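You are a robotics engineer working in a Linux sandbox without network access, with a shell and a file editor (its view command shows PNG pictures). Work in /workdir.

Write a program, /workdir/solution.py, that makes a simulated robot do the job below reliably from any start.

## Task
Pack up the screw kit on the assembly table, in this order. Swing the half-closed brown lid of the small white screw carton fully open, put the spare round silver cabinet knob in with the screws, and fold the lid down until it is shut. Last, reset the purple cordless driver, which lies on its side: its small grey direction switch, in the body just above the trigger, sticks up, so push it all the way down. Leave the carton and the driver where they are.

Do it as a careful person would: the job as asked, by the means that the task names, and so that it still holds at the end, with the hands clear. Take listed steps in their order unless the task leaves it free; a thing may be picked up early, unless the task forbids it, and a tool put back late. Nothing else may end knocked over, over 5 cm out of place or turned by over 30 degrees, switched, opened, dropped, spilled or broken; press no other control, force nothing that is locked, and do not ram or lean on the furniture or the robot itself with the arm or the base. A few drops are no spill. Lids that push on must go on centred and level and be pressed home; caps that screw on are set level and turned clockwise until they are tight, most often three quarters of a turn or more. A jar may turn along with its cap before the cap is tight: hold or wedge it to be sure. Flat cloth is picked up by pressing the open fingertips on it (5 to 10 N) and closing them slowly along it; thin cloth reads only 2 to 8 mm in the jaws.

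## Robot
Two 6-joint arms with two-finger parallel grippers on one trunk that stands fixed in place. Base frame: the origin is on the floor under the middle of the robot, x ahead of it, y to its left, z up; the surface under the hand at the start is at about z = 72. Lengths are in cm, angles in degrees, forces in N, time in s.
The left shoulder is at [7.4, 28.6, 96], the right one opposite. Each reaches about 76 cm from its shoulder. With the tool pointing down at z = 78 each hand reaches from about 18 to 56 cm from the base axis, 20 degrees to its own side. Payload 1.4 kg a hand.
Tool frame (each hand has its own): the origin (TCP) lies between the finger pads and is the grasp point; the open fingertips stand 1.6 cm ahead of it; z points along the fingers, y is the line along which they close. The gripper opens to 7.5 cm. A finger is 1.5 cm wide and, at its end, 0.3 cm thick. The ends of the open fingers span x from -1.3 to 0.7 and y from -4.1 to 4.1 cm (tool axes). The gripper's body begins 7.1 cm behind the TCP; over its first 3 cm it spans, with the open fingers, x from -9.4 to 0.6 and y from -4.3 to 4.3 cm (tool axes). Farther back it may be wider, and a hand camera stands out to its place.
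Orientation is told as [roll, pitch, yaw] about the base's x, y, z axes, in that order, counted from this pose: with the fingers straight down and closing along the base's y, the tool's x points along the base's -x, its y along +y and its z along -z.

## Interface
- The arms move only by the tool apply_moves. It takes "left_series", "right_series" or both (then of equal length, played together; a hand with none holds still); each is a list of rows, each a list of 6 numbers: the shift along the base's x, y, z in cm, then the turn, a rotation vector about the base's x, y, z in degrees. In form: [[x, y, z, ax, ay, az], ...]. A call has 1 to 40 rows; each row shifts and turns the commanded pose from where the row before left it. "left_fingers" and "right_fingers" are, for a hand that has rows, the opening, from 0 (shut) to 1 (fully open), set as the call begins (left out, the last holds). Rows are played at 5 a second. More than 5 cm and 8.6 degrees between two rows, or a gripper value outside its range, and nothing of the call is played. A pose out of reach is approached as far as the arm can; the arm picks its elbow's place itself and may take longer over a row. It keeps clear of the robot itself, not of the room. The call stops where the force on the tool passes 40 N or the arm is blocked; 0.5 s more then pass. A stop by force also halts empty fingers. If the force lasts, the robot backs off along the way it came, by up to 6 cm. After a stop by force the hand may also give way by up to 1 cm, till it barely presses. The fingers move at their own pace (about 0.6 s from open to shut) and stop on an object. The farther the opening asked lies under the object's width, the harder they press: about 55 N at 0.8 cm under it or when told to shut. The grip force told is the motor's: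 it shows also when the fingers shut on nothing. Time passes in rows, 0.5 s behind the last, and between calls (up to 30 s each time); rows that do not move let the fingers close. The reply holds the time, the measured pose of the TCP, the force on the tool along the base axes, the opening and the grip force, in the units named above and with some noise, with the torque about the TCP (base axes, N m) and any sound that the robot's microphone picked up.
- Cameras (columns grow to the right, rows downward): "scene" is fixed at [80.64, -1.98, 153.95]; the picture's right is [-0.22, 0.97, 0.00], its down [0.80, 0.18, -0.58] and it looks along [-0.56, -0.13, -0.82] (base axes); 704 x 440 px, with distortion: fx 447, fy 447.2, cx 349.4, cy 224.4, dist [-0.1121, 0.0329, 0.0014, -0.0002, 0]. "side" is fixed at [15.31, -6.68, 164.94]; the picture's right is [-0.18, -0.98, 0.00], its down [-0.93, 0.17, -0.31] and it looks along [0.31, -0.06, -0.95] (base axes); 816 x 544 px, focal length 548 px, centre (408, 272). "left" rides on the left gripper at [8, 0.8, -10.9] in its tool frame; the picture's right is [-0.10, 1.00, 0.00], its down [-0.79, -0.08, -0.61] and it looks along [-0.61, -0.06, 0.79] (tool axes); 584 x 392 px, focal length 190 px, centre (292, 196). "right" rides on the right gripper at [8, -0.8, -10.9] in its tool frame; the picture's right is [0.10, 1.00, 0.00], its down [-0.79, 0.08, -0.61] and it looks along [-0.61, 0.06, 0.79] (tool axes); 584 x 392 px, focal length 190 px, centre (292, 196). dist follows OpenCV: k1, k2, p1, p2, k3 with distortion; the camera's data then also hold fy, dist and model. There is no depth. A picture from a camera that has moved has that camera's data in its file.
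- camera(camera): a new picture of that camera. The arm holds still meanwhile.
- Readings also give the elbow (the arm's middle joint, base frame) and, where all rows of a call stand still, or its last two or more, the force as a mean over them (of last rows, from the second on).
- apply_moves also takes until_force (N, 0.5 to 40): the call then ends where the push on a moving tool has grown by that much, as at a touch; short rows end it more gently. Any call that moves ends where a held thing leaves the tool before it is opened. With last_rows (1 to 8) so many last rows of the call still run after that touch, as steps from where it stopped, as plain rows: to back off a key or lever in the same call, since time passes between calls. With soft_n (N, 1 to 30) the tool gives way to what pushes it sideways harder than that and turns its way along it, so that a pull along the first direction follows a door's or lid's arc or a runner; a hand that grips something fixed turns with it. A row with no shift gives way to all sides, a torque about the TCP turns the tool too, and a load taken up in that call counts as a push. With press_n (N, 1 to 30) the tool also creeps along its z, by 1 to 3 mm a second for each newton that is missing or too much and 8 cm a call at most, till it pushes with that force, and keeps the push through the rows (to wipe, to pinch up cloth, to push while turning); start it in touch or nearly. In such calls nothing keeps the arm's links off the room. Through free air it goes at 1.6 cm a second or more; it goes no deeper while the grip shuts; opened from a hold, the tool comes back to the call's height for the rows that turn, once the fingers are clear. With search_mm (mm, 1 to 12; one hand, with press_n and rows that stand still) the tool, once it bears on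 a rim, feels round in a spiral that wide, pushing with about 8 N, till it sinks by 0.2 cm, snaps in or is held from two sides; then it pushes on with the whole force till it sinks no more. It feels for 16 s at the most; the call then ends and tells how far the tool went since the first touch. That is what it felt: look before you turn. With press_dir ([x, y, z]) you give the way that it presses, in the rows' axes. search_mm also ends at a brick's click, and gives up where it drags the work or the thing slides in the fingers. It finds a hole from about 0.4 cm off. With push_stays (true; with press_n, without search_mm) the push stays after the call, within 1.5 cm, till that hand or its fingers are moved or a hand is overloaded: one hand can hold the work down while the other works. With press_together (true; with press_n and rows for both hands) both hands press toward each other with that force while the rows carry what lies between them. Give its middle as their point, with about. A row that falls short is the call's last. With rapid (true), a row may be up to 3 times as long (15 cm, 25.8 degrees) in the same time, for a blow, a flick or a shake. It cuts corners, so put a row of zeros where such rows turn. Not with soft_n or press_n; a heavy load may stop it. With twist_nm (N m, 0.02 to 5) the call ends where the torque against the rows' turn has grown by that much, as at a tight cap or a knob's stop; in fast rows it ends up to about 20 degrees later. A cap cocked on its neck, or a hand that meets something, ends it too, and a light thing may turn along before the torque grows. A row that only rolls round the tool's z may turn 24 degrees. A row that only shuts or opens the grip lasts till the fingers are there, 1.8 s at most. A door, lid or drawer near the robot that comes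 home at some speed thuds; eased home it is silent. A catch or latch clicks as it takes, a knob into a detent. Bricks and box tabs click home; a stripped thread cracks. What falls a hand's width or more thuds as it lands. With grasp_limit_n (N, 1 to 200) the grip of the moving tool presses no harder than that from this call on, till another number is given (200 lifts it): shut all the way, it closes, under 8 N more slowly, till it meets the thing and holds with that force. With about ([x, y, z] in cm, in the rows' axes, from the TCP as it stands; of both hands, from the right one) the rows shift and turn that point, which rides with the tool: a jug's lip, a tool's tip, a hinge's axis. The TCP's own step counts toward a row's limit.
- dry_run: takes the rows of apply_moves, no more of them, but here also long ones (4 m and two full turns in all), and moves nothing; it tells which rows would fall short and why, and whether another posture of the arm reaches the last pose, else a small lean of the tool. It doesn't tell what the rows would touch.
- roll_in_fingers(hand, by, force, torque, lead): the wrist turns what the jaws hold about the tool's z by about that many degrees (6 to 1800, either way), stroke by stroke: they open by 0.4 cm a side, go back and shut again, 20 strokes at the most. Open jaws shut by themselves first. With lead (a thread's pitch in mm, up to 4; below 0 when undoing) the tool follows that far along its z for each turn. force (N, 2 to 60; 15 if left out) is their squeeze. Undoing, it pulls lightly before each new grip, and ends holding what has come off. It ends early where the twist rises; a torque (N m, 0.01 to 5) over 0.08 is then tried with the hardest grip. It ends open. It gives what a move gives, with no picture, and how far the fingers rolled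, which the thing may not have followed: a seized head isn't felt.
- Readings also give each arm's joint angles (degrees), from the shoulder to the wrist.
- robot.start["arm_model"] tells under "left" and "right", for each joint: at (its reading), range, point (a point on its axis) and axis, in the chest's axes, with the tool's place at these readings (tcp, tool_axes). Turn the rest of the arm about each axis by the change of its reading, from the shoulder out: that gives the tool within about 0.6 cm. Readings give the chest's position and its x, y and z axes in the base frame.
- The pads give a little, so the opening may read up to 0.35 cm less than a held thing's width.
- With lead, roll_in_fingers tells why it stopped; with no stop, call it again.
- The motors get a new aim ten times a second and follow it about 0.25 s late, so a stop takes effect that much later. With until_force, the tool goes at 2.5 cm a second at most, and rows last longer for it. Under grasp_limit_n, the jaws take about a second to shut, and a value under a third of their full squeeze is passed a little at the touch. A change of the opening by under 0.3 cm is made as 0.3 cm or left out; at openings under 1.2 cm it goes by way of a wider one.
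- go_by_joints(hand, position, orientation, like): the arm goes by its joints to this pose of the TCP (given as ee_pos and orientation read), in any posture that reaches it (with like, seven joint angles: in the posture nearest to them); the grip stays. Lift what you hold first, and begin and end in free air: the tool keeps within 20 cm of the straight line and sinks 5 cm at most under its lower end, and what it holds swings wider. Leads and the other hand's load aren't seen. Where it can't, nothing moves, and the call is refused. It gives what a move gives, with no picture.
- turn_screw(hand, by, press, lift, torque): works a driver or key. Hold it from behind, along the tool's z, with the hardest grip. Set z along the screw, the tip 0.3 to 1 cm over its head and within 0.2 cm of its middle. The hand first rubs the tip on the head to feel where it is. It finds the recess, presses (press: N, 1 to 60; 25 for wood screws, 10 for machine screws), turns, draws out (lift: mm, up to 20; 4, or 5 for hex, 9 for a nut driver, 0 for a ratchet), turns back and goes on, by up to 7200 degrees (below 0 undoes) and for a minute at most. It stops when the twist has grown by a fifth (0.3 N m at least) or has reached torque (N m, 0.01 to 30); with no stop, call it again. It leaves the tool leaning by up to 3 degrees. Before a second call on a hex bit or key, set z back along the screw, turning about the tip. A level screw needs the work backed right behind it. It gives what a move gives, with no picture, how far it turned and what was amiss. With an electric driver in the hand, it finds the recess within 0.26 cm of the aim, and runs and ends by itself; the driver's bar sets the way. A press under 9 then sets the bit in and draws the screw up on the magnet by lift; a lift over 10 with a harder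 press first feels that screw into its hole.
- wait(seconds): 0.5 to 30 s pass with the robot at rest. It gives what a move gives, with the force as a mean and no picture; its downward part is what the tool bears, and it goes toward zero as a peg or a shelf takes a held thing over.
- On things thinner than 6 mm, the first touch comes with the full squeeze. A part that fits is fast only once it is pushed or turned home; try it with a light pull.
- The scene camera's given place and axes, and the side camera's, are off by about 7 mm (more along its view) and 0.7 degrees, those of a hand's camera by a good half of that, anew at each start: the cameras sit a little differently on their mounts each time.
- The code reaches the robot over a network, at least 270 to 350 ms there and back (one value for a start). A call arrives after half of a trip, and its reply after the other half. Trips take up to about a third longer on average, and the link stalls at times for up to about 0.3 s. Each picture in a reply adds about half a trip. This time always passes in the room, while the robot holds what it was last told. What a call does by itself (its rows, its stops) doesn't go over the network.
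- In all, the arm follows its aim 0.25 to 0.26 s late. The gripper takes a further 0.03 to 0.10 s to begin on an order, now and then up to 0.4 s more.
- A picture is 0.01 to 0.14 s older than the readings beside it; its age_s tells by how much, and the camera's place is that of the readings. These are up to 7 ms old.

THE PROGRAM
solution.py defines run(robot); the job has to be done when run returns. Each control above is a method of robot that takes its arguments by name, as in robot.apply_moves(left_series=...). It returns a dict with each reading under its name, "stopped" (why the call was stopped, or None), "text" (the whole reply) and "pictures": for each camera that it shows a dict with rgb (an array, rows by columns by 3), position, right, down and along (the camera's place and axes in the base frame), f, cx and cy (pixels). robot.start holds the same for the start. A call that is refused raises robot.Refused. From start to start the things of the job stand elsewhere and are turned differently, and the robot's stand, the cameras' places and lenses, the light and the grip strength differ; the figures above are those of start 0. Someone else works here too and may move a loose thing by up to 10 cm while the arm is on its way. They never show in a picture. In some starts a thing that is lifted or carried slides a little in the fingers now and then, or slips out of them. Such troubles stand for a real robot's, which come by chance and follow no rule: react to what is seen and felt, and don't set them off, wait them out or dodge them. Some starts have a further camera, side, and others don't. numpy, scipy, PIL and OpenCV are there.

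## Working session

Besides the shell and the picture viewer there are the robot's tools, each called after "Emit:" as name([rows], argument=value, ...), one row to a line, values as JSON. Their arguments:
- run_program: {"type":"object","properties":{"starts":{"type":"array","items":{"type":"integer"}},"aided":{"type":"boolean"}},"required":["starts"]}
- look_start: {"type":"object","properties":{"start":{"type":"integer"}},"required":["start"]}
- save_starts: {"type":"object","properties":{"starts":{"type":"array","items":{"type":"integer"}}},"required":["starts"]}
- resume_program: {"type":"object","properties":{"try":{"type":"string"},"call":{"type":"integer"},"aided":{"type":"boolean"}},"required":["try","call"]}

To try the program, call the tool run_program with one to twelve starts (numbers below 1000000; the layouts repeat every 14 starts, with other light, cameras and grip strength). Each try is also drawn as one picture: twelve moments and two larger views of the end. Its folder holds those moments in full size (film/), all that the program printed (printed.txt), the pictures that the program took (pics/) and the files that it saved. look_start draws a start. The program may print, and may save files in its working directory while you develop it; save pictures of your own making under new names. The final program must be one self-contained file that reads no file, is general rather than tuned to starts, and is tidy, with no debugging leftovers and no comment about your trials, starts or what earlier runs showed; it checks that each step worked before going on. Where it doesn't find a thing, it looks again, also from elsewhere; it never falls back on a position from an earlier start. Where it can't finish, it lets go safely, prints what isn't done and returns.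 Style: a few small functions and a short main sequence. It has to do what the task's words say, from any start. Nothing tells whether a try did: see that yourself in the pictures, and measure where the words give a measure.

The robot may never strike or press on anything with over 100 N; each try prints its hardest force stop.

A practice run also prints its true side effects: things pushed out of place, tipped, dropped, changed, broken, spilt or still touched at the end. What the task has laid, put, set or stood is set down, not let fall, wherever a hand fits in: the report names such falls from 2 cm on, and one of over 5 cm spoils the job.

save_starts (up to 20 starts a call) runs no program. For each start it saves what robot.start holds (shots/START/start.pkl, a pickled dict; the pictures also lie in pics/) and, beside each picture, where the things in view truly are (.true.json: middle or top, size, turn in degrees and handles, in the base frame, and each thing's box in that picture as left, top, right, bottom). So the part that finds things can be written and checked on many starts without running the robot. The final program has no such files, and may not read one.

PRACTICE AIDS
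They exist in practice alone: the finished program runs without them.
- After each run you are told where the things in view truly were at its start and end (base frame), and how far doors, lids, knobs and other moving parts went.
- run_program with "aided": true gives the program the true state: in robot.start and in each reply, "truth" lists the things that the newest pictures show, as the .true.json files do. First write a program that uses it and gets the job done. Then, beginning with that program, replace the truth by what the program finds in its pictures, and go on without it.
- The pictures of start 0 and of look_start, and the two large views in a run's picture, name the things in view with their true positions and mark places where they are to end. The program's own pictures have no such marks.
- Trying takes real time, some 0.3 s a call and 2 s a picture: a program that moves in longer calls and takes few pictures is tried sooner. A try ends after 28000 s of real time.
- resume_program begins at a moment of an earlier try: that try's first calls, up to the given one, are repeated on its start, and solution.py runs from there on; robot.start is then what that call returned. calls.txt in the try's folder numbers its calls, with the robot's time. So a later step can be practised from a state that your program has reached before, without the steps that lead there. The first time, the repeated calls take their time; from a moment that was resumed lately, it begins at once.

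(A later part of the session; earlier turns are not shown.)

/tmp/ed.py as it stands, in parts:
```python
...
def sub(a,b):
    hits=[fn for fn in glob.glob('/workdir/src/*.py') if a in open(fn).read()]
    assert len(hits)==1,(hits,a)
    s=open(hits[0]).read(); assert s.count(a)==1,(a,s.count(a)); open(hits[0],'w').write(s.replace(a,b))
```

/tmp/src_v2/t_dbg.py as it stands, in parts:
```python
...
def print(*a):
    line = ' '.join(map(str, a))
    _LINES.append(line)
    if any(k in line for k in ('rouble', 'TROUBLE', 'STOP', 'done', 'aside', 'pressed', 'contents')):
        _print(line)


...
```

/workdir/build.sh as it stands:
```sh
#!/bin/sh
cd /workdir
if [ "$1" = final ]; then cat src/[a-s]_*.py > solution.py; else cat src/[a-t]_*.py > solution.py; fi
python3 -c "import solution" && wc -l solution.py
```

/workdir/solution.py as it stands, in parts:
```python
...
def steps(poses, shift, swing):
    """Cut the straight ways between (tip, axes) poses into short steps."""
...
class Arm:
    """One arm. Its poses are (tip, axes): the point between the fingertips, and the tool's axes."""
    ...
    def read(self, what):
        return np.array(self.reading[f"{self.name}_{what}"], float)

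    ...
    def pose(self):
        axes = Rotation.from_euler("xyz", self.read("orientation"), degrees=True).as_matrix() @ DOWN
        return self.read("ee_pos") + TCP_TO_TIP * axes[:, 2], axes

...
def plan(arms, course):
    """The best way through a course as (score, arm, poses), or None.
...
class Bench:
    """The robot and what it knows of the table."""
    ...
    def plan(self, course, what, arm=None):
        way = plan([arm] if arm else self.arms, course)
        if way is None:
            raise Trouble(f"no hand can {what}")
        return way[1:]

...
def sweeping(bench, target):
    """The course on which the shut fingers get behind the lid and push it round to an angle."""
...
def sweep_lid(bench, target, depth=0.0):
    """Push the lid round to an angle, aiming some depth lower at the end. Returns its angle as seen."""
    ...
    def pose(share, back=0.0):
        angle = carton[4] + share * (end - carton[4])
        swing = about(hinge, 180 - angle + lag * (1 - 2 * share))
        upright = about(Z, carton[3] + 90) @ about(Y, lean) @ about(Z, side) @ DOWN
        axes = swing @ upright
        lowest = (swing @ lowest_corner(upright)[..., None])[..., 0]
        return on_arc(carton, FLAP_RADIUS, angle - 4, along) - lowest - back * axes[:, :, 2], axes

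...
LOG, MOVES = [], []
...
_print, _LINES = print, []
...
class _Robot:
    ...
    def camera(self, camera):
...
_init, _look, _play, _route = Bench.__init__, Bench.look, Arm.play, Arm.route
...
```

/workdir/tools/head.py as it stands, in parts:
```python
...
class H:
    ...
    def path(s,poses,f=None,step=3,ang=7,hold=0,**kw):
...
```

```bash
cd /workdir; cat runs/042_start319/debug.txt | cut -c1-200; echo; cat runs/042_start337/debug.txt | cut -c1-200 | tail -12; sed -n 60,208p src/t_dbg.py
```

```text
cameras ['scene', 'right', 'left', 'side']
  #1 scene carton [ 45.  -11.2  71.9 191.5  40.3] c0.79 e0.91 err [ 0.9  0.9 -0.1  0.5  0.5]
  #1 scene driver [ 62.6 -15.6  72.6 342.3   0.8] c0.89 e0.91 err [ 0.4  0.4  0.6  0.3 -0. ]
  #1 scene knob NOT SEEN []
  #2 side carton [ 44.8 -11.7  72.1 191.3  39.8] c0.91 e0.90 err [0.7 0.4 0.1 0.3 0. ]
  #2 side driver [ 62.5 -15.9  72.5 342.    0.8] c0.84 e0.96 err [ 0.3  0.1  0.5  0.  -0. ]
  #2 side knob [47.   8.6 72.   4.  -0. ] c0.79 e0.87 err [ 0.5  0.3 -0.   4.  -0. ]
sweep_lid 11.2
  #3 right carton [ 44.  -12.2  71.9 188.7  39.8] c0.94 e0.95 err [-0.1 -0.1 -0.1 -2.3  0. ]
  #4 right carton [ 44.3 -12.3  71.8 189.1 169.4] c0.83 e0.97 err [-0.1 -0.2 -0.2 -2.9 -0.6]
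pack_knob 47.4
pick_knob 47.4
  #5 left carton [ 44.9 -13.8  72.4 195.5 170. ] c0.76 e0.62 err [ 0.5 -1.7  0.4  3.5 -0. ]
  #5 left knob [45.6  6.1 72.   4.  -0. ] c0.79 e0.64 err [-0.9 -2.2 -0.   4.  -0. ]
  #6 left knob [46.6  7.6 71.7 -3.8 -0. ] c0.87 e0.57 err [ 0.1 -0.7 -0.3 -3.8 -0. ]
  #7 left knob [46.6  7.6 72.  -3.8 -0. ] c0.85 e0.80 err [ 0.1 -0.7 -0.  -3.8 -0. ]
  #8 left carton [ 43.7 -13.3  72.8 193.5 170. ] c0.77 e0.81 err [-0.7 -1.2  0.8  1.5 -0. ]
set_down 87.7
knob_packed 102.7
  #9 left carton [ 43.9 -13.1  72.6 195.  170. ] c0.76 e0.72 err [-0.5 -1.   0.6  3.  -0. ]
   contents 1.52
raise_lid 105.7
  #10 right carton [ 44.7 -12.1  72.  189.4 170. ] c0.81 e0.89 err [ 0.3  0.  -0.  -2.6 -0. ]
  #11 right carton [ 43.7 -12.4  71.9 189.4 128.4] c0.91 e0.93 err [-0.2 -0.1 -0.1 -2.6  2.2]
sweep_lid 143.4
  #12 right carton [ 43.7 -12.3  72.1 188.9 128.4] c0.89 e0.84 err [-0.2 -0.   0.1 -3.1  2.2]
  #13 right carton [ 42.  -12.5  71.8 188.5   0.9] c0.91 e0.94 err [-0.2  0.2 -0.2 -3.5  0.9]
reset_switch 169.7
  #14 right driver [ 62.6 -16.3  72.2 339.2   0.8] c0.93 e0.92 err [ 0.4 -0.3  0.2 -2.8 -0. ]
switch_height 173.6
  #15 right driver [ 62.5 -16.   72.1 339.5   0.8] c0.88 e0.85 err [ 0.3  0.   0.1 -2.5  0. ]
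   height 0.7000000000000001 true 0.8
   pressed [-0.03 -0.08 -0.04] [ 0.  0. 12.]
switch_height 200.1
  #16 right driver [ 62.5 -16.1  72.2 339.5   0.8] c0.90 e0.79 err [ 0.3 -0.1  0.2 -2.5  0.8]
   height 0.0 true -0.0
let_go 202.0
All done.

  #11 left carton [ 51.7   3.   72.4 261.8  -0.2] c0.66 e0.94 err [-0.1 -0.2  0.4 -0.2 -0.2]
reset_switch 163.0
  #12 right driver [ 67.6 -16.   72.  340.4   0.8] c0.87 e0.90 err [ 0.4  0.  -0.  -1.6  0. ]
switch_height 178.9
  #13 right driver [ 67.5 -15.8  71.9 340.6   0.8] c0.83 e0.74 err [ 0.3  0.2 -0.1 -1.4  0. ]
   height 0.6000000000000001 true 0.8
   pressed [ 0.76  0.63 -0.01] [-2. -1. 11.]
switch_height 206.6
  #14 right driver [ 67.6 -15.7  72.  340.1   0.8] c0.78 e0.74 err [ 0.3  0.3 -0.  -1.9  0.8]
   height 0.0 true -0.0
let_go 208.7
All done.
    if _OLD:
        now, robot.start = robot.start, _OLD
        _init(self, robot)
        for arm in self.arms:
            arm.reading = now
    else:
        _init(self, robot)
    print('cameras', list(self.table_colours))
    if _NO_SIDE:
        self.table_colours.pop('side', None)


def _new_look(self, name, thing, view=None):
    s = _look(self, name, thing, view)
    txt = f"  #{len(LOG)} {name[:5]} {thing.name} "
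    if s:
        d = s.pose - TRUTH.get(thing.name, np.full(5, np.nan))
        d[3] = (d[3] + 180) % 360 - 180
        txt += f"{s.pose.round(1)} c{s.colour:.2f} e{s.edges:.2f}" + (f" err {d.round(1)}" if thing.name in TRUTH else "")
    else:
        txt += f"NOT SEEN {np.array(getattr(thing, 'last', []))}"
    print(txt)
    return s


def _new_play(self, poses, gap=None, rest=0, **options):
    global _DROP
    if _DROP and self.loaded and _STEP[-1] == 'pack_knob' and len(poses) > 6:
        _play(self, poses[:max(1, int(len(poses) * _DROP))])
        _DROP = 0
        _play(self, [], 5, 4)
        _play(self, [], 0, 4)
        return False
    if False and _STEP[-1] in _TRACE and len(poses) > 12 and gap is None and self.gap < 1:
        return all(_new_play(self, poses[i:i + 2]) for i in range(0, len(poses), 2))
    ok = _play(self, poses, gap, rest, **options)
    r = self.reading
    if not ok or 'short' in r['text']:
        print('  STOP', self.name, r['stopped'], '|', [l for l in r['text'].split('\n') if 'short' in l][:1])
    MOVES.append(dict(step=_STEP[-1], arm=self.name, n=len(poses), goal=poses[-1] if poses else None, pose=self.pose, gap=self.gap, F=self.read('ft_force'), t=r['t'], stopped=r['stopped'], joints=self.read('joint angles'), options=options, grip=float(self.read('grasp_force')), text=r['text']))
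    if _TRACE and _STEP[-1] in _TRACE and self.pose[0][2] < 92:
        q = self.robot._r.camera(camera=_TRACE_CAM if _TRACE_CAM in self.robot.start['pictures'] else 'scene')
        T = {t['name']: t for t in q.get('truth', [])}
        c = T.get('open screw carton')
        MOVES[-1]['truth'] = c and (c['centre'], c['yaw'], c['tilt'], T.get('carton lid', {}).get('now'))
    return ok


def _new_route(self, *a):
    return _route(self, *a)


_contents, _bear = Carton.contents, Arm.bear_down


def _new_contents(self, view):
    r = _contents(self, view)
    print(f'   contents {r:.2f}')
    return r


def _new_bear(self, goal, force):
    _bear(self, goal, force)
    print('   pressed', (self.pose[0] - goal[0]) @ about(Z, -18), self.read('ft_force').round(0))


Carton.contents, Arm.bear_down = _new_contents, _new_bear


def _wrap(f):
    def g(*a, **k):
        _STEP.append(f.__name__)
        print(f.__name__, max(a.reading['t'] for a in _BENCH[0].arms))
        try:
            r = f(*a, **k)
            if f.__name__ == 'switch_height':
                print('   height', r, 'true', TRUTH.get('driver', [None] * 5)[4])
            return r
        finally:
            _STEP.pop()
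    return g


_ONLY_OPEN, _NO_SIDE, _DROP, _COLLECT = False, False, 0, False
_OLD, _RESUME = None, '/workdir/runs/024_start4'
_TRACE, _TRACE_CAM = (), 'scene'
Bench.__init__, Bench.look, Arm.play, Arm.route = _new_init, _new_look, _new_play, _new_route
for _n in ('sweep_lid', 'raise_lid', 'pick_knob', 'pack_knob', 'reset_switch', 'move_knob_aside', 'knob_packed', 'set_down', 'let_go', 'switch_height'):
    if _n in globals():
        globals()[_n] = _wrap(globals()[_n])
_run = run
if _COLLECT:
    def _run(robot):
        b = Bench(robot)
        if _OLD:
            b.carton.pose = np.array([40.3, 0.8, 72, 242, 170.])
        survey(b)
        out = []
        for k in range(8):
            try:
                if b.knob.pose is None:
                    b.find(b.knob)
                keep = Arm.attitudes
                if k == 0:
                    A = b.plan(grasping(np.array([64.2, 16.6, 72, 0, 0]), FURNITURE), '')[1][0][1]
                    Arm.attitudes = lambda self, p: A[None] if p[2] < 74 else keep(self, p)
                arm = pick_knob(b)
                Arm.attitudes = keep
                g = arm.gap
                tip, axes = arm.pose
                arm.move([(tip + 3 * Z + 3 * Y, axes), (tip + 3 * Z - 1 * Y, axes), (tip, axes)], 0.5)
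                check_hold(arm)
                out.append(f"{b.knob.pose[4]:.0f}:{g:.2f}>{arm.gap:.2f}/{arm.read('grasp_force'):.0f}")
                r = robot._r.camera(camera=arm.name)
                t = [t for t in r['truth'] if t['name'] == 'cabinet knob']
                if t:
                    print('pressed', b.knob.pose[:3], (t[0]['centre'] - arm.pose[0]) @ arm.pose[1], t[0]['tilt'], arm.read('joint angles'))
                tip, axes = arm.taken_at
                tip = tip + (np.array([64.2, 16.6, 0]) - b.knob.pose[:3]) * [1, 1, 0]
                set_down(b, arm, [(tip - back * axes[:, 2] + 0.1 * Z, axes) for back in (5, 1.5, 0)])
            except Trouble as e:
                out.append(str(e))
                let_go(b)
        print('done', out)
if _ONLY_OPEN:
    def _run(robot):
        b = Bench(robot)
        survey(b)
        push_lid_home(b, LID_OPEN)


def run(robot):
    wrapped = _Robot(robot)
    if len(robot.start['pictures']) < 2:
        old = pickle.load(open(_RESUME + '/log.pkl', 'rb'))[0]
        now = robot.wait(seconds=0.5)
        wrapped.start = {**old, **{k: v for k, v in now.items() if k != 'pictures'}}
        for name in ('left', 'right'):
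            wrapped.start['pictures'][name] = robot.camera(camera=name)['pictures'][name] if 0 else old['pictures'][name]
        global _OLD
        _OLD = old
    try:
        _run(wrapped)
    except Trouble as e:
        print('TROUBLE', e)
    finally:
        pickle.dump([dict(robot.start)] + LOG, open('log.pkl', 'wb'))
        open('debug.txt', 'w').write('\n'.join(_LINES))
        pickle.dump(MOVES, open('moves.pkl', 'wb'))
```

View /workdir/runs/042_start319/film.png

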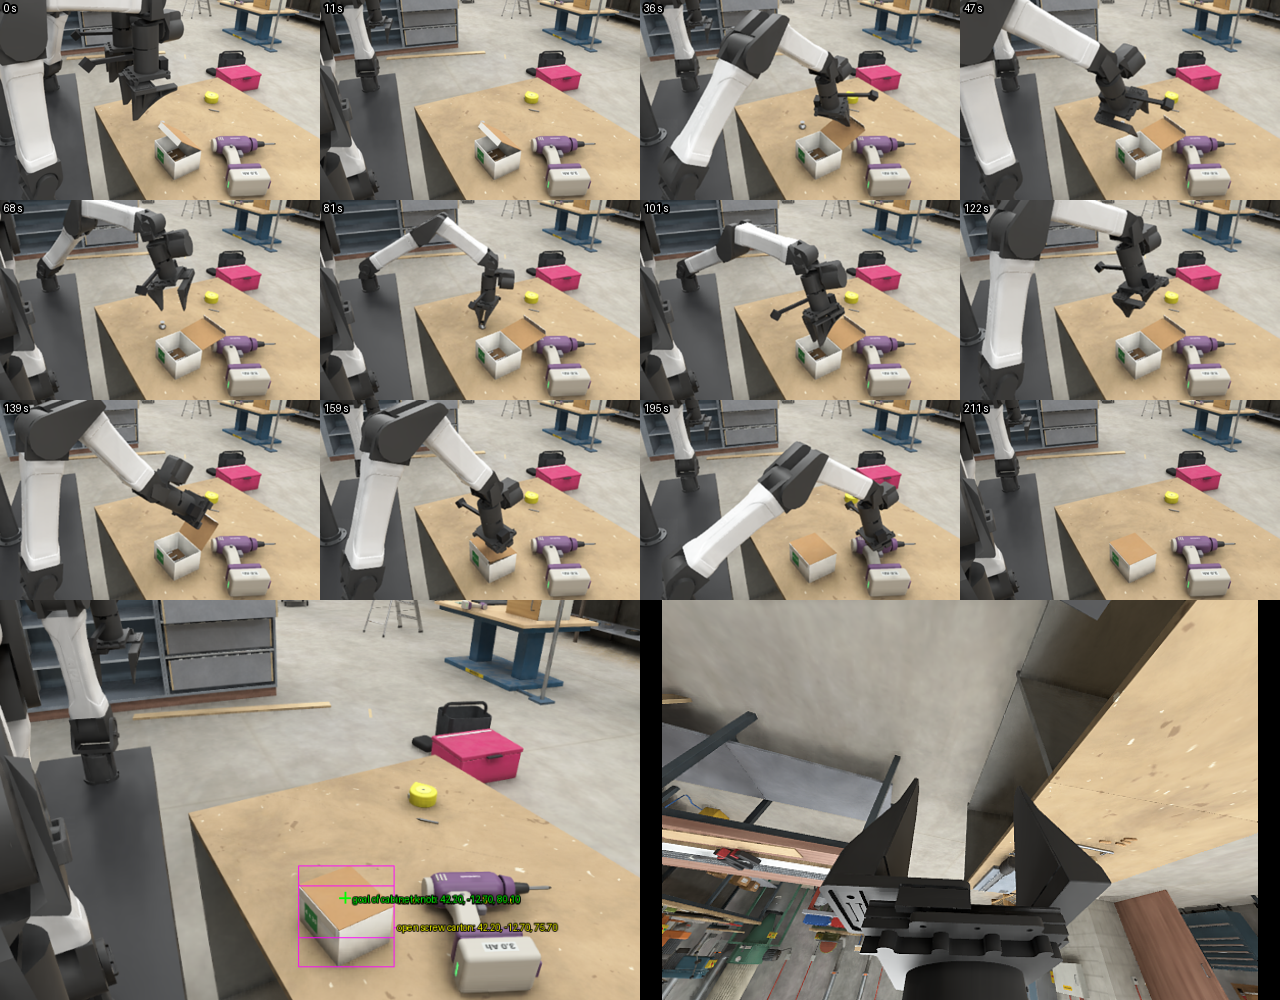

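```bash
cd /workdir; ls runs/042_start319; cat > /tmp/disp.py <<'E'
import glob, pickle, sys, numpy as np, os
rows=[]
for d in sorted(glob.glob('/workdir/runs/03[2-9]*')+glob.glob('/workdir/runs/04*')):
    if not os.path.exists(d+'/log.pkl'): continue
    L=pickle.load(open(d+'/log.pkl','rb'))
    seq=[]
    for e in L:
        T={t['name']:t for t in e.get('truth',[])}
        c=T.get('open screw carton')
        if c: seq.append((e.get('tag','start'),np.array([*c['centre'][:2],c['yaw']]),T.get('carton lid',{}).get('now',np.nan)))
    if not seq: continue
    p0=seq[0][1]; out=[]
    for a,b in zip(seq,seq[1:]):
        dd=b[1]-a[1]; dd[2]=(dd[2]+180)%360-180
        if np.hypot(*dd[:2])>0.45 or abs(dd[2])>2.5: out.append(f"{b[0]}(lid{b[2]:.0f}) {np.hypot(*dd[:2]):.1f}/{dd[2]:.0f}")
    dd=seq[-1][1]-p0
    s=int(d.split('start')[1])
    print(os.path.basename(d),'L',s%14,f"{np.hypot(*dd[:2]):.1f} {(dd[2]+180)%360-180:.0f}",out)
E
python3 /tmp/disp.py
```

```text
calls.txt
debug.txt
film
film.png
log.pkl
moves.pkl
pics
printed.txt
solution.py
032_start203 L 7 0.6 -2 ['raise_lid(lid120) 0.6/-2']
032_start204 L 8 0.8 8 ['sweep_lid(lid170) 0.5/6']
032_start207 L 11 0.5 0 ['raise_lid(lid122) 0.6/-1']
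032_start208 L 12 0.3 -2 []
032_start209 L 13 0.3 0 []
032_start210 L 0 0.2 -3 ['raise_lid(lid131) 0.2/-3']
035_start220 L 10 1.4 -2 ['sweep_lid(lid170) 0.9/-4', 'raise_lid(lid129) 0.7/2']
035_start225 L 1 0.2 1 []
035_start226 L 2 0.4 0 ['raise_lid(lid122) 0.7/0']
035_start227 L 3 0.2 4 ['raise_lid(lid118) 0.2/5']
035_start228 L 4 0.3 1 []
035_start229 L 5 0.4 0 ['raise_lid(lid123) 0.6/0']
035_start234 L 10 0.8 -1 ['sweep_lid(lid170) 0.7/-2']
036_start230 L 6 0.5 -3 ['raise_lid(lid119) 0.5/-4']
036_start231 L 7 0.3 -5 ['raise_lid(lid119) 0.3/-4']
036_start232 L 8 0.4 4 ['sweep_lid(lid170) 0.1/3', 'raise_lid(lid122) 0.5/2']
036_start233 L 9 0.9 -3 ['raise_lid(lid128) 0.8/-1']
036_start235 L 11 1.0 0 ['raise_lid(lid128) 0.7/-1']
036_start236 L 12 0.2 -1 []
036_start237 L 13 0.2 2 []
036_start238 L 0 0.1 -2 ['raise_lid(lid130) 0.1/-3']
041_start302 L 8 0.0 4 []
041_start316 L 8 0.7 4 ['sweep_lid(lid170) 0.2/3', 'raise_lid(lid123) 0.8/1']
041_start321 L 13 0.2 3 []
041_start339 L 3 1.0 6 ['raise_lid(lid119) 0.6/5']
041_start340 L 4 0.5 2 ['raise_lid(lid119) 0.5/1']
041_start342 L 6 0.4 -2 ['raise_lid(lid120) 0.3/-3']
041_start347 L 11 0.6 1 ['raise_lid(lid120) 0.7/0']
042_start300 L 6 0.3 -2 ['raise_lid(lid119) 0.4/-3']
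042_start301 L 7 0.1 -4 ['raise_lid(lid119) 0.1/-4']
042_start310 L 2 0.2 -1 []
042_start319 L 11 2.0 1 ['raise_lid(lid126) 0.5/0', 'sweep_lid(lid-0) 1.7/0']
042_start337 L 1 0.5 2 []
042_start363 L 13 0.1 1 []
042_start369 L 5 0.7 -1 ['raise_lid(lid123) 0.8/0']
```

```bash
cd /workdir; cat /tmp/mv.py | head -30; python3 - <<'E'
import pickle, numpy as np
np.set_printoptions(precision=2, suppress=True, linewidth=170)
for d in ('042_start319','041_start347','036_start235'):
    M=pickle.load(open(f'/workdir/runs/{d}/moves.pkl','rb'))
    print(d)
    sw=[m for m in M if m['step']=='sweep_lid' and m['t']>120]
    for m in sw:
        print(f"{m['t']:.0f}",m['arm'],m['n'],m['goal'][0] if m['goal'] else None,m['pose'][0],'z',m['pose'][1][:,2],'x',m['pose'][1][:,0],m['F'],m['stopped'])
E
ls runs/042_start319/pics runs/042_start319/film
```

```text
import pickle,sys,numpy as np
np.set_printoptions(precision=1,suppress=True,linewidth=200)
M=pickle.load(open(sys.argv[1]+'/moves.pkl','rb'))
t0,t1=float(sys.argv[2]),float(sys.argv[3])
for m in M:
    if t0<=m['t']<=t1 and (len(sys.argv)<5 or 'truth' in m):
        print(f"{m['t']:6.1f} {m['step'][:10]:10s} {m['arm'][0]} n{m['n']:2d} at",m['pose'][0],'err',(m['pose'][0]-m['goal'][0]) if m['goal'] else '',f"gap {m['gap']:.1f} F",m['F'].round(0),m.get('truth') or '', 'STOP' if m['stopped'] else '')
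042_start319
147 right 5 [ 42.27 -11.09  94.56] [ 42.49 -11.    94.04] z [ 0.3  -0.08 -0.95] x [-0.35  0.92 -0.18] [3.5 3.9 1.6] None
152 right 10 [59.27 -9.92 87.12] [59.55 -9.71 88.12] z [ 0.26  0.12 -0.96] x [-0.27  0.96  0.05] [2.7 1.7 1.6] None
153 right 3 [59.74 -9.7  85.18] [59.54 -9.78 85.44] z [ 0.23  0.11 -0.97] x [-0.27  0.96  0.05] [-0.3  0.1  1. ] None
159 right 25 [ 40.99 -12.65  81.79] [ 40.92 -12.86  80.84] z [ 0.22  0.11 -0.97] x [-0.27  0.96  0.05] [ 2.1 -0.6  0.5] None
160 right 1 [ 40.99 -12.65  80.59] [ 40.92 -12.69  80.64] z [ 0.23  0.11 -0.97] x [-0.27  0.96  0.05] [ 2.  -0.5  0. ] None
162 right 4 [ 40.99 -12.65  79.09] [ 41.23 -12.52  79.98] z [ 0.25  0.12 -0.96] x [-0.27  0.96  0.05] [-1.  -1.8  6.6] None
164 right 3 [ 41.04 -12.61  82.35] [ 40.44 -12.68  80.89] z [ 0.23  0.11 -0.97] x [-0.26  0.96  0.05] [ 1.8  0.7 -1.3] None
165 right 2 [ 41.04 -12.61  82.35] [ 41.01 -12.58  82.35] z [ 0.25  0.12 -0.96] x [-0.27  0.96  0.05] [ 1.8  0.9 -2.2] None
167 right 4 [ 40.73 -12.71  85.91] [ 40.8  -12.72  85.85] z [ 0.25  0.12 -0.96] x [-0.27  0.96  0.05] [-2.1 -0.9 -2.2] None
170 right 7 [41.45 -7.68 90.05] [41.61 -7.75 90.75] z [ 0.15 -0.3  -0.94] x [-0.23  0.91 -0.33] [-2.7 -2.9 -1.5] None
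041_start347
161 right 5 [ 41.47 -11.2   94.83] [ 41.41 -11.16  94.36] z [ 0.29 -0.07 -0.95] x [-0.2   0.97 -0.13] [3.2 2.5 0.9] None
165 right 10 [ 58.47 -10.3   88.42] [ 58.6  -10.22  88.93] z [ 0.26  0.11 -0.96] x [-0.25  0.97  0.05] [2.4 1.3 2.1] None
167 right 3 [ 58.95 -10.09  86.48] [ 58.71 -10.2   86.86] z [ 0.22  0.1  -0.97] x [-0.25  0.97  0.05] [-4.7 -1.3 -1. ] None
173 right 25 [ 40.96 -13.21  81.79] [ 41.24 -13.41  81.15] z [ 0.22  0.11 -0.97] x [-0.26  0.96  0.05] [2.1 0.  0. ] None
174 right 2 [ 40.96 -13.21  80.59] [ 40.91 -13.15  80.67] z [ 0.23  0.11 -0.97] x [-0.26  0.97  0.05] [ 5.1  1.4 -1.1] None
176 right 4 [ 40.96 -13.21  79.09] [ 41.18 -13.07  79.98] z [ 0.25  0.11 -0.96] x [-0.26  0.97  0.05] [ 0.6 -1.2  4.7] None
178 right 3 [ 40.99 -13.16  82.35] [ 40.26 -13.39  80.72] z [ 0.23  0.1  -0.97] x [-0.26  0.97  0.04] [ 0.2  0.3 -1.9] None
179 right 2 [ 40.99 -13.16  82.35] [ 41.1  -13.16  82.44] z [ 0.25  0.11 -0.96] x [-0.26  0.97  0.04] [ 2.8 -0.7 -2. ] None
181 right 4 [ 40.81 -13.29  86.  ] [ 40.91 -13.27  86.02] z [ 0.26  0.11 -0.96] x [-0.26  0.97  0.04] [-0.7 -0.1 -2.5] None
184 right 7 [41.47 -8.18 90.05] [41.65 -8.24 90.78] z [ 0.16 -0.3  -0.94] x [-0.22  0.92 -0.33] [-3.8 -4.3 -1.3] None
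036_start235
164 right 14 [ 42.86 -13.38  94.73] [ 42.92 -13.12  94.28] z [ 0.23  0.09 -0.97] x [-0.97  0.11 -0.22] [ 1.1  0.8 -1. ] None
169 right 15 [59.38 -9.55 86.86] [59.3  -9.5  87.87] z [ 0.26  0.11 -0.96] x [-0.12  0.99  0.08] [-4.9 -0.9 -0.2] None
170 right 3 [59.84 -9.33 84.93] [59.97 -9.27 84.91] z [ 0.23  0.11 -0.97] x [-0.11  0.99  0.08] [-4.7 -0.8  0.3] None
176 right 24 [ 40.97 -11.98  81.71] [ 41.13 -12.22  81.11] z [ 0.21  0.12 -0.97] x [-0.11  0.99  0.09] [3.5 1.1 0.3] None
177 right 2 [ 40.97 -11.98  80.51] [ 40.99 -11.97  80.6 ] z [ 0.23  0.11 -0.97] x [-0.11  0.99  0.09] [ 2.5 -0.2 -0.2] None
179 right 4 [ 40.97 -11.98  79.01] [ 41.12 -11.85  79.96] z [ 0.24  0.12 -0.96] x [-0.11  0.99  0.09] [ 0.7 -3.   8.8] None
181 right 3 [ 40.93 -11.94  82.33] [ 40.39 -12.11  80.73] z [ 0.22  0.11 -0.97] x [-0.11  0.99  0.09] [ 1.5  0.1 -1.3] None
182 right 2 [ 40.93 -11.94  82.33] [ 40.74 -11.95  82.14] z [ 0.24  0.12 -0.96] x [-0.11  0.99  0.09] [ 0.4  0.1 -2.1] None
184 right 4 [ 40.46 -12.09  85.7 ] [ 40.47 -12.05  85.55] z [ 0.24  0.12 -0.96] x [-0.11  0.99  0.09] [ 0.1 -1.3 -2.6] None
187 right 7 [41.37 -7.16 89.97] [41.6  -7.22 90.88] z [ 0.17 -0.3  -0.94] x [-0.25  0.91 -0.33] [-2.5 -3.8 -1. ] None
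runs/042_start319/film:
00_0s.png
01_11s.png
02_36s.png
03_47s.png
04_68s.png
05_81s.png
06_101s.png
07_122s.png
08_139s.png
09_159s.png
10_195s.png
11_211s.png

runs/042_start319/pics:
000_left.json
000_left.png
000_right.json
000_right.png
000_scene.json
000_scene.png
000_side.json
000_side.png
004_scene.json
004_scene.png
005_side.json
005_side.png
009_right.json
009_right.png
023_right.json
023_right.png
029_left.json
029_left.png
031_left.json
031_left.png
034_left.json
034_left.png
042_left.json
042_left.png
053_left.json
053_left.png
058_right.json
058_right.png
069_right.json
069_right.png
072_right.json
072_right.png
084_right.json
084_right.png
086_right.json
086_right.png
088_right.json
088_right.png
103_right.json
103_right.png
```

```bash
cd /workdir; cat runs/042_start319/calls.txt | sed -n 55,90p | cut -c1-150; cat /tmp/ed.py
```

```text
55 151.7 s apply_moves
56 153.2 s apply_moves
57 159.0 s apply_moves
58 160.0 s apply_moves
59 162.0 s apply_moves
60 163.6 s apply_moves
61 165.0 s apply_moves
62 166.8 s apply_moves
63 169.7 s apply_moves
64 169.9 s camera
65 173.6 s apply_moves
66 173.9 s camera
67 176.7 s apply_moves
68 176.9 s camera
69 181.3 s apply_moves
70 183.1 s apply_moves
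71 184.6 s apply_moves
72 186.2 s apply_moves
73 187.8 s apply_moves
74 189.0 s apply_moves
75 190.2 s apply_moves
76 195.0 s apply_moves
77 196.8 s apply_moves
78 198.6 s apply_moves
79 200.1 s apply_moves
80 202.0 s apply_moves
81 202.3 s camera
82 210.9 s apply_moves
import re,glob
def sub(a,b):
    hits=[fn for fn in glob.glob('/workdir/src/*.py') if a in open(fn).read()]
    assert len(hits)==1,(hits,a)
    s=open(hits[0]).read(); assert s.count(a)==1,(a,s.count(a)); open(hits[0],'w').write(s.replace(a,b))
```

View /workdir/runs/042_start319/film/08_139s.png

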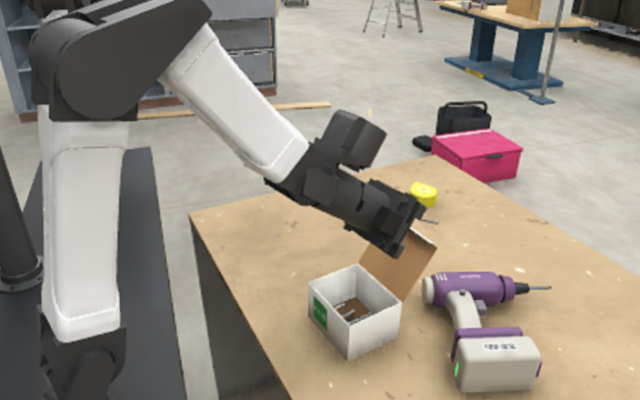

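```bash
cd /workdir; ./build.sh; cat >> solution.py <<'E'

_RESUME = '/workdir/runs/042_start319'
def _run(robot):
    b = Bench(robot)
    b.carton.pose = np.array([43.7, -12.3, 72.1, 188.9, 128.4]); b.carton.lid_known = True
    b.driver.pose = np.array([62.5, -15.9, 72.5, 342., 0.8])
    arm = b.arms[1]
    axes = arm.pose[1]
    M = pickle.load(open(_RESUME + '/moves.pkl', 'rb'))
    axes = [m for m in M if m['step'] == 'sweep_lid' and m['t'] > 152.5][0]['goal'][1]
    Arm.attitudes = lambda self, p: axes[None]
    arm, poses = b.plan(sweeping(b, 0), 'x', arm)
    last = poses[-2][0]
    rows = steps([arm.pose] + poses[1:-3] + [(last + 2 * Z, axes)], 1.2, 4.8)
    for i in range(0, len(rows), 2):
        _play(arm, rows[i:i + 2])
        q = robot._r.camera(camera='scene')
        T = {t['name']: t for t in q.get('truth', [])}
        c = T.get('open screw carton')
        _print('done', i, rows[min(i + 1, len(rows) - 1)][0], arm.pose[0], arm.read('ft_force'), c and (c['centre'], c['yaw'], c['tilt'], T.get('carton lid', {}).get('now')))
E
```

```text
1579 solution.py
```

Emit:
resume_program(try="042_start319", call=56, aided=true)

```text
start 319: the program ran to its end; ended at 176 s after 27 calls; force stops 0; side effects: none; picture: runs/043_start319/film.png
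truly, at the start (base frame, cm): carton lid middle [44.9, -11.9, 83.1], turned to 39.8 degrees (shut 0.0, open 170.0); cabinet knob middle [46.5, 8.3, 73.3], turned 146.0 degrees; open screw carton middle [44.1, -12.1, 75.7], turned 11.0 degrees; cordless driver direction switch middle [62.2, -16.0, 75.5], slid to 0.8 (shut 0.0, open 0.8); carcass screw middle [42.8, -10.2, 72.8], turned 13.0 degrees; carcass screw middle [41.9, -8.2, 72.8], turned 18.0 degrees; carcass screw middle [45.9, -16.2, 72.8], turned 19.0 degrees; carcass screw middle [45.4, -11.6, 72.8], turned 9.0 degrees; battery pack middle [59.0, -29.7, 75.7], turned -18.0 degrees; cordless driver middle [63.5, -19.2, 75.2], turned -18.0 degrees; cordless driver trigger middle [64.4, -18.3, 75.1], slid to -0.0 (shut 0.0, open 0.8)
truly, at the end (base frame, cm): carton lid middle [42.8, -12.5, 80.8], turned to 12.1 degrees (shut 0.0, open 170.0); cabinet knob middle [42.4, -16.3, 73.7], turned 102.0 degrees; open screw carton middle [43.2, -12.5, 75.7], turned 12.0 degrees; cordless driver direction switch middle [62.2, -16.0, 75.5], slid to 0.8 (shut 0.0, open 0.8); carcass screw middle [41.3, -8.5, 72.8], turned 19.0 degrees; carcass screw middle [44.7, -11.9, 72.8], turned 10.0 degrees; carcass screw middle [45.5, -17.4, 72.8], turned 15.0 degrees; cordless driver middle [63.5, -19.2, 75.2], turned -18.0 degrees; cordless driver trigger middle [64.4, -18.3, 75.1], slid to -0.0 (shut 0.0, open 0.8); battery pack middle [59.0, -29.7, 75.7], turned -18.0 degrees; battery release button middle [64.5, -31.7, 75.7], turned to -0.0 degrees (shut 0.0, open 10.0); cordless driver chuck middle [74.5, -16.5, 74.9], turned to -0.0 degrees (shut 0.0, open 360.0); driver bit middle [72.5, 12.5, 72.3], turned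 138.0 degrees
truly, parts that move: carton lid turns from 0 (shut) to 170 (open) degrees: 39.8 at the start, 12.1 to 170 on the way, 12.1 at the end; cordless driver direction switch slides from 0 (shut) to 8 (open) mm: 8 at the start, 8 to 8 on the way, 8 at the end; cordless driver trigger slides from 0 (shut) to 8 (open) mm: -0 at the start, -0 to -0 on the way, -0 at the end; battery release button turns from 0 (shut) to 10 (open) degrees: -0 at the start, -0 to -0 on the way, -0 at the end; cordless driver chuck turns from 0 (shut) to 360 (open) degrees: -0 at the start, -0 to -0 on the way, -0 at the end
done 0 [58.03 -9.98 84.44] [ 57.91 -10.24  83.06] [12.5  3.6 -0.3] ([43.2, -12.5, 75.7], 12.0, 0, 127.8)
done 2 [ 56.68 -10.17  84.01] [ 56.73 -10.26  83.99] [8.1 1.9 0.1] ([43.2, -12.5, 75.7], 12.0, 0, 122.8)
done 4 [ 55.38 -10.38  84.79] [ 55.49 -10.5   84.84] [9.5 2.1 0. ] ([43.2, -12.5, 75.7], 12.0, 0, 115.0)
done 6 [ 53.83 -10.62  86.04] [ 53.65 -10.47  85.98] [9.1 2.  0.7] ([43.2, -12.5, 75.7], 12.0, 0, 107.4)
done 8 [ 52.1  -10.89  86.86] [ 52.15 -10.9   86.91] [ 5.8  0.7 -1. ] ([43.2, -12.5, 75.7], 12.0, 0, 100.8)
done 10 [ 50.3  -11.17  87.31] [ 50.22 -11.2   87.32] [ 9.1  1.9 -0.3] ([43.2, -12.5, 75.7], 12.0, 0, 90.7)
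done 12 [ 48.48 -11.46  87.42] [ 48.5  -11.39  87.43] [9.1 2.2 0.8] ([43.2, -12.5, 75.7], 12.0, 0, 81.9)
done 14 [ 46.7  -11.74  87.17] [ 46.81 -11.65  87.23] [ 6.1  1.4 -1. ] ([43.2, -12.5, 75.7], 12.0, 0, 72.8)
done 16 [ 45.03 -12.    86.49] [ 45.   -12.04  86.58] [5.5 0.4 0.6] ([43.2, -12.5, 75.7], 12.0, 0, 60.0)
done 18 [ 43.56 -12.23  85.44] [ 43.55 -12.18  85.44] [ 3.7  1.2 -0.7] ([43.2, -12.5, 75.7], 12.0, 0, 46.0)
done 20 [ 42.38 -12.41  84.07] [ 42.48 -12.47  84.23] [ 4.   0.8 -0.5] ([43.2, -12.5, 75.7], 12.0, 0, 33.6)
done 22 [ 41.45 -12.56  82.54] [ 41.32 -12.44  82.47] [ 3.7 -0.2  0. ] ([43.2, -12.5, 75.7], 12.0, 0, 18.0)
done 24 [ 41.02 -12.63  81.77] [ 41.   -12.57  81.72] [3.9 1.3 0.3] ([43.2, -12.5, 75.7], 12.0, 0, 12.1)
```

```bash
cd /tmp; python3 - <<'E'
from ed import sub
sub("way = [(12.5, now - 26 * sign), (9.7, now - 26 * sign), *zip(radii, arc)]",
    "way = [(12.5, now - (26 if sign > 0 else 36) * sign), (9.7, now - 26 * sign), *zip(radii, arc)]")
E
cd /workdir; ./build.sh; cat >> solution.py <<'E'

_RESUME = '/workdir/runs/042_start319'
def _run(robot):
    b = Bench(robot)
    b.carton.pose = np.array([43.7, -12.3, 72.1, 188.9, 128.4]); b.carton.lid_known = True
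    b.driver.pose = np.array([62.5, -15.9, 72.5, 342., 0.8])
    arm = b.arms[1]
    b.park = lambda *a: None
    b.inspect = lambda *a, **k: None
    b.lid_angle = lambda *a, **k: 0
    sweep_lid(b, 0, 0.7)
    for m in MOVES:
        _print('done', m['goal'][0], m['pose'][0], m['pose'][1][:, 2], m['pose'][1][:, 0])
E
sed -n 50,56p runs/042_start319/calls.txt
```

```text
1579 solution.py
50 138.7 s apply_moves
51 143.4 s apply_moves
52 143.7 s camera
53 147.2 s apply_moves
54 147.4 s camera
55 151.7 s apply_moves
56 153.2 s apply_moves
```

Emit:
resume_program(try="042_start319", call=54, aided=true)

```text
start 319: the program ran to its end; ended at 169 s after 9 calls; force stops 0; side effects: none; picture: runs/044_start319/film.png
truly, at the start (base frame, cm): carton lid middle [44.9, -11.9, 83.1], turned to 39.8 degrees (shut 0.0, open 170.0); cabinet knob middle [46.5, 8.3, 73.3], turned 146.0 degrees; open screw carton middle [44.1, -12.1, 75.7], turned 11.0 degrees; cordless driver direction switch middle [62.2, -16.0, 75.5], slid to 0.8 (shut 0.0, open 0.8); carcass screw middle [42.8, -10.2, 72.8], turned 13.0 degrees; carcass screw middle [41.9, -8.2, 72.8], turned 18.0 degrees; carcass screw middle [45.9, -16.2, 72.8], turned 19.0 degrees; carcass screw middle [45.4, -11.6, 72.8], turned 9.0 degrees; battery pack middle [59.0, -29.7, 75.7], turned -18.0 degrees; cordless driver middle [63.5, -19.2, 75.2], turned -18.0 degrees; cordless driver trigger middle [64.4, -18.3, 75.1], slid to -0.0 (shut 0.0, open 0.8)
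truly, at the end (base frame, cm): carton lid middle [42.5, -12.5, 79.6], turned to -0.0 degrees (shut 0.0, open 170.0); cabinet knob middle [42.1, -16.2, 73.7], turned 100.0 degrees; open screw carton middle [42.9, -12.4, 75.7], turned 10.0 degrees; cordless driver direction switch middle [62.2, -16.0, 75.5], slid to 0.8 (shut 0.0, open 0.8); carcass screw middle [45.2, -17.4, 72.8], turned 13.0 degrees; cordless driver middle [63.5, -19.2, 75.2], turned -18.0 degrees; cordless driver trigger middle [64.4, -18.3, 75.1], slid to -0.0 (shut 0.0, open 0.8); battery pack middle [59.0, -29.7, 75.7], turned -18.0 degrees; battery release button middle [64.5, -31.7, 75.7], turned to -0.0 degrees (shut 0.0, open 10.0); cordless driver chuck middle [74.5, -16.5, 74.9], turned to -0.0 degrees (shut 0.0, open 360.0); driver bit middle [72.5, 12.5, 72.3], turned 138.0 degrees
truly, parts that move: carton lid turns from 0 (shut) to 170 (open) degrees: 39.8 at the start, -0 to 170 on the way, -0 at the end; cordless driver direction switch slides from 0 (shut) to 8 (open) mm: 8 at the start, 8 to 8 on the way, 8 at the end; cordless driver trigger slides from 0 (shut) to 8 (open) mm: -0 at the start, -0 to -0 on the way, -0 at the end; battery release button turns from 0 (shut) to 10 (open) degrees: -0 at the start, -0 to -0 on the way, -0 at the end; cordless driver chuck turns from 0 (shut) to 360 (open) degrees: -0 at the start, -0 to -0 on the way, -0 at the end
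done [60.06 -9.71 85.08] [60.2  -9.57 86.07] [ 0.26  0.11 -0.96] [-0.11  0.99  0.09]
done [60.53 -9.49 83.15] [60.38 -9.56 83.29] [ 0.24  0.11 -0.97] [-0.1   0.99  0.09]
done [ 41.03 -12.55  81.78] [ 41.05 -12.74  80.94] [ 0.21  0.11 -0.97] [-0.1   0.99  0.09]
done [ 41.03 -12.55  80.58] [ 40.83 -12.55  80.41] [ 0.23  0.11 -0.97] [-0.1   0.99  0.09]
done [ 41.03 -12.55  79.08] [ 41.46 -12.43  80.02] [ 0.25  0.11 -0.96] [-0.1   0.99  0.09]
done [ 41.27 -12.52  82.4 ] [ 40.61 -12.66  81.1 ] [ 0.23  0.11 -0.97] [-0.1   0.99  0.09]
done [ 41.27 -12.52  82.4 ] [ 41.26 -12.51  82.42] [ 0.26  0.11 -0.96] [-0.1   0.99  0.09]
done [ 40.98 -12.64  85.98] [ 41.02 -12.57  85.97] [ 0.26  0.11 -0.96] [-0.1   0.99  0.09]
```

```bash
cd /tmp; python3 - <<'E'
from ed import sub
sub("way = [(12.5, now - (26 if sign > 0 else 36) * sign), (9.7, now - 26 * sign), *zip(radii, arc)]",
    "way = [(12.5, now - 26 if sign > 0 else min(now + 36, 178)), (9.7, now - 26 * sign), *zip(radii, arc)]")
E
cd /workdir; ./build.sh final; awk 'length>116' solution.py; grep -n "truth\|pickle\|open(" solution.py; python3 -m pyflakes solution.py 2>&1 | head
```

```text
1371 solution.py
python3.13: No module named pyflakes
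```

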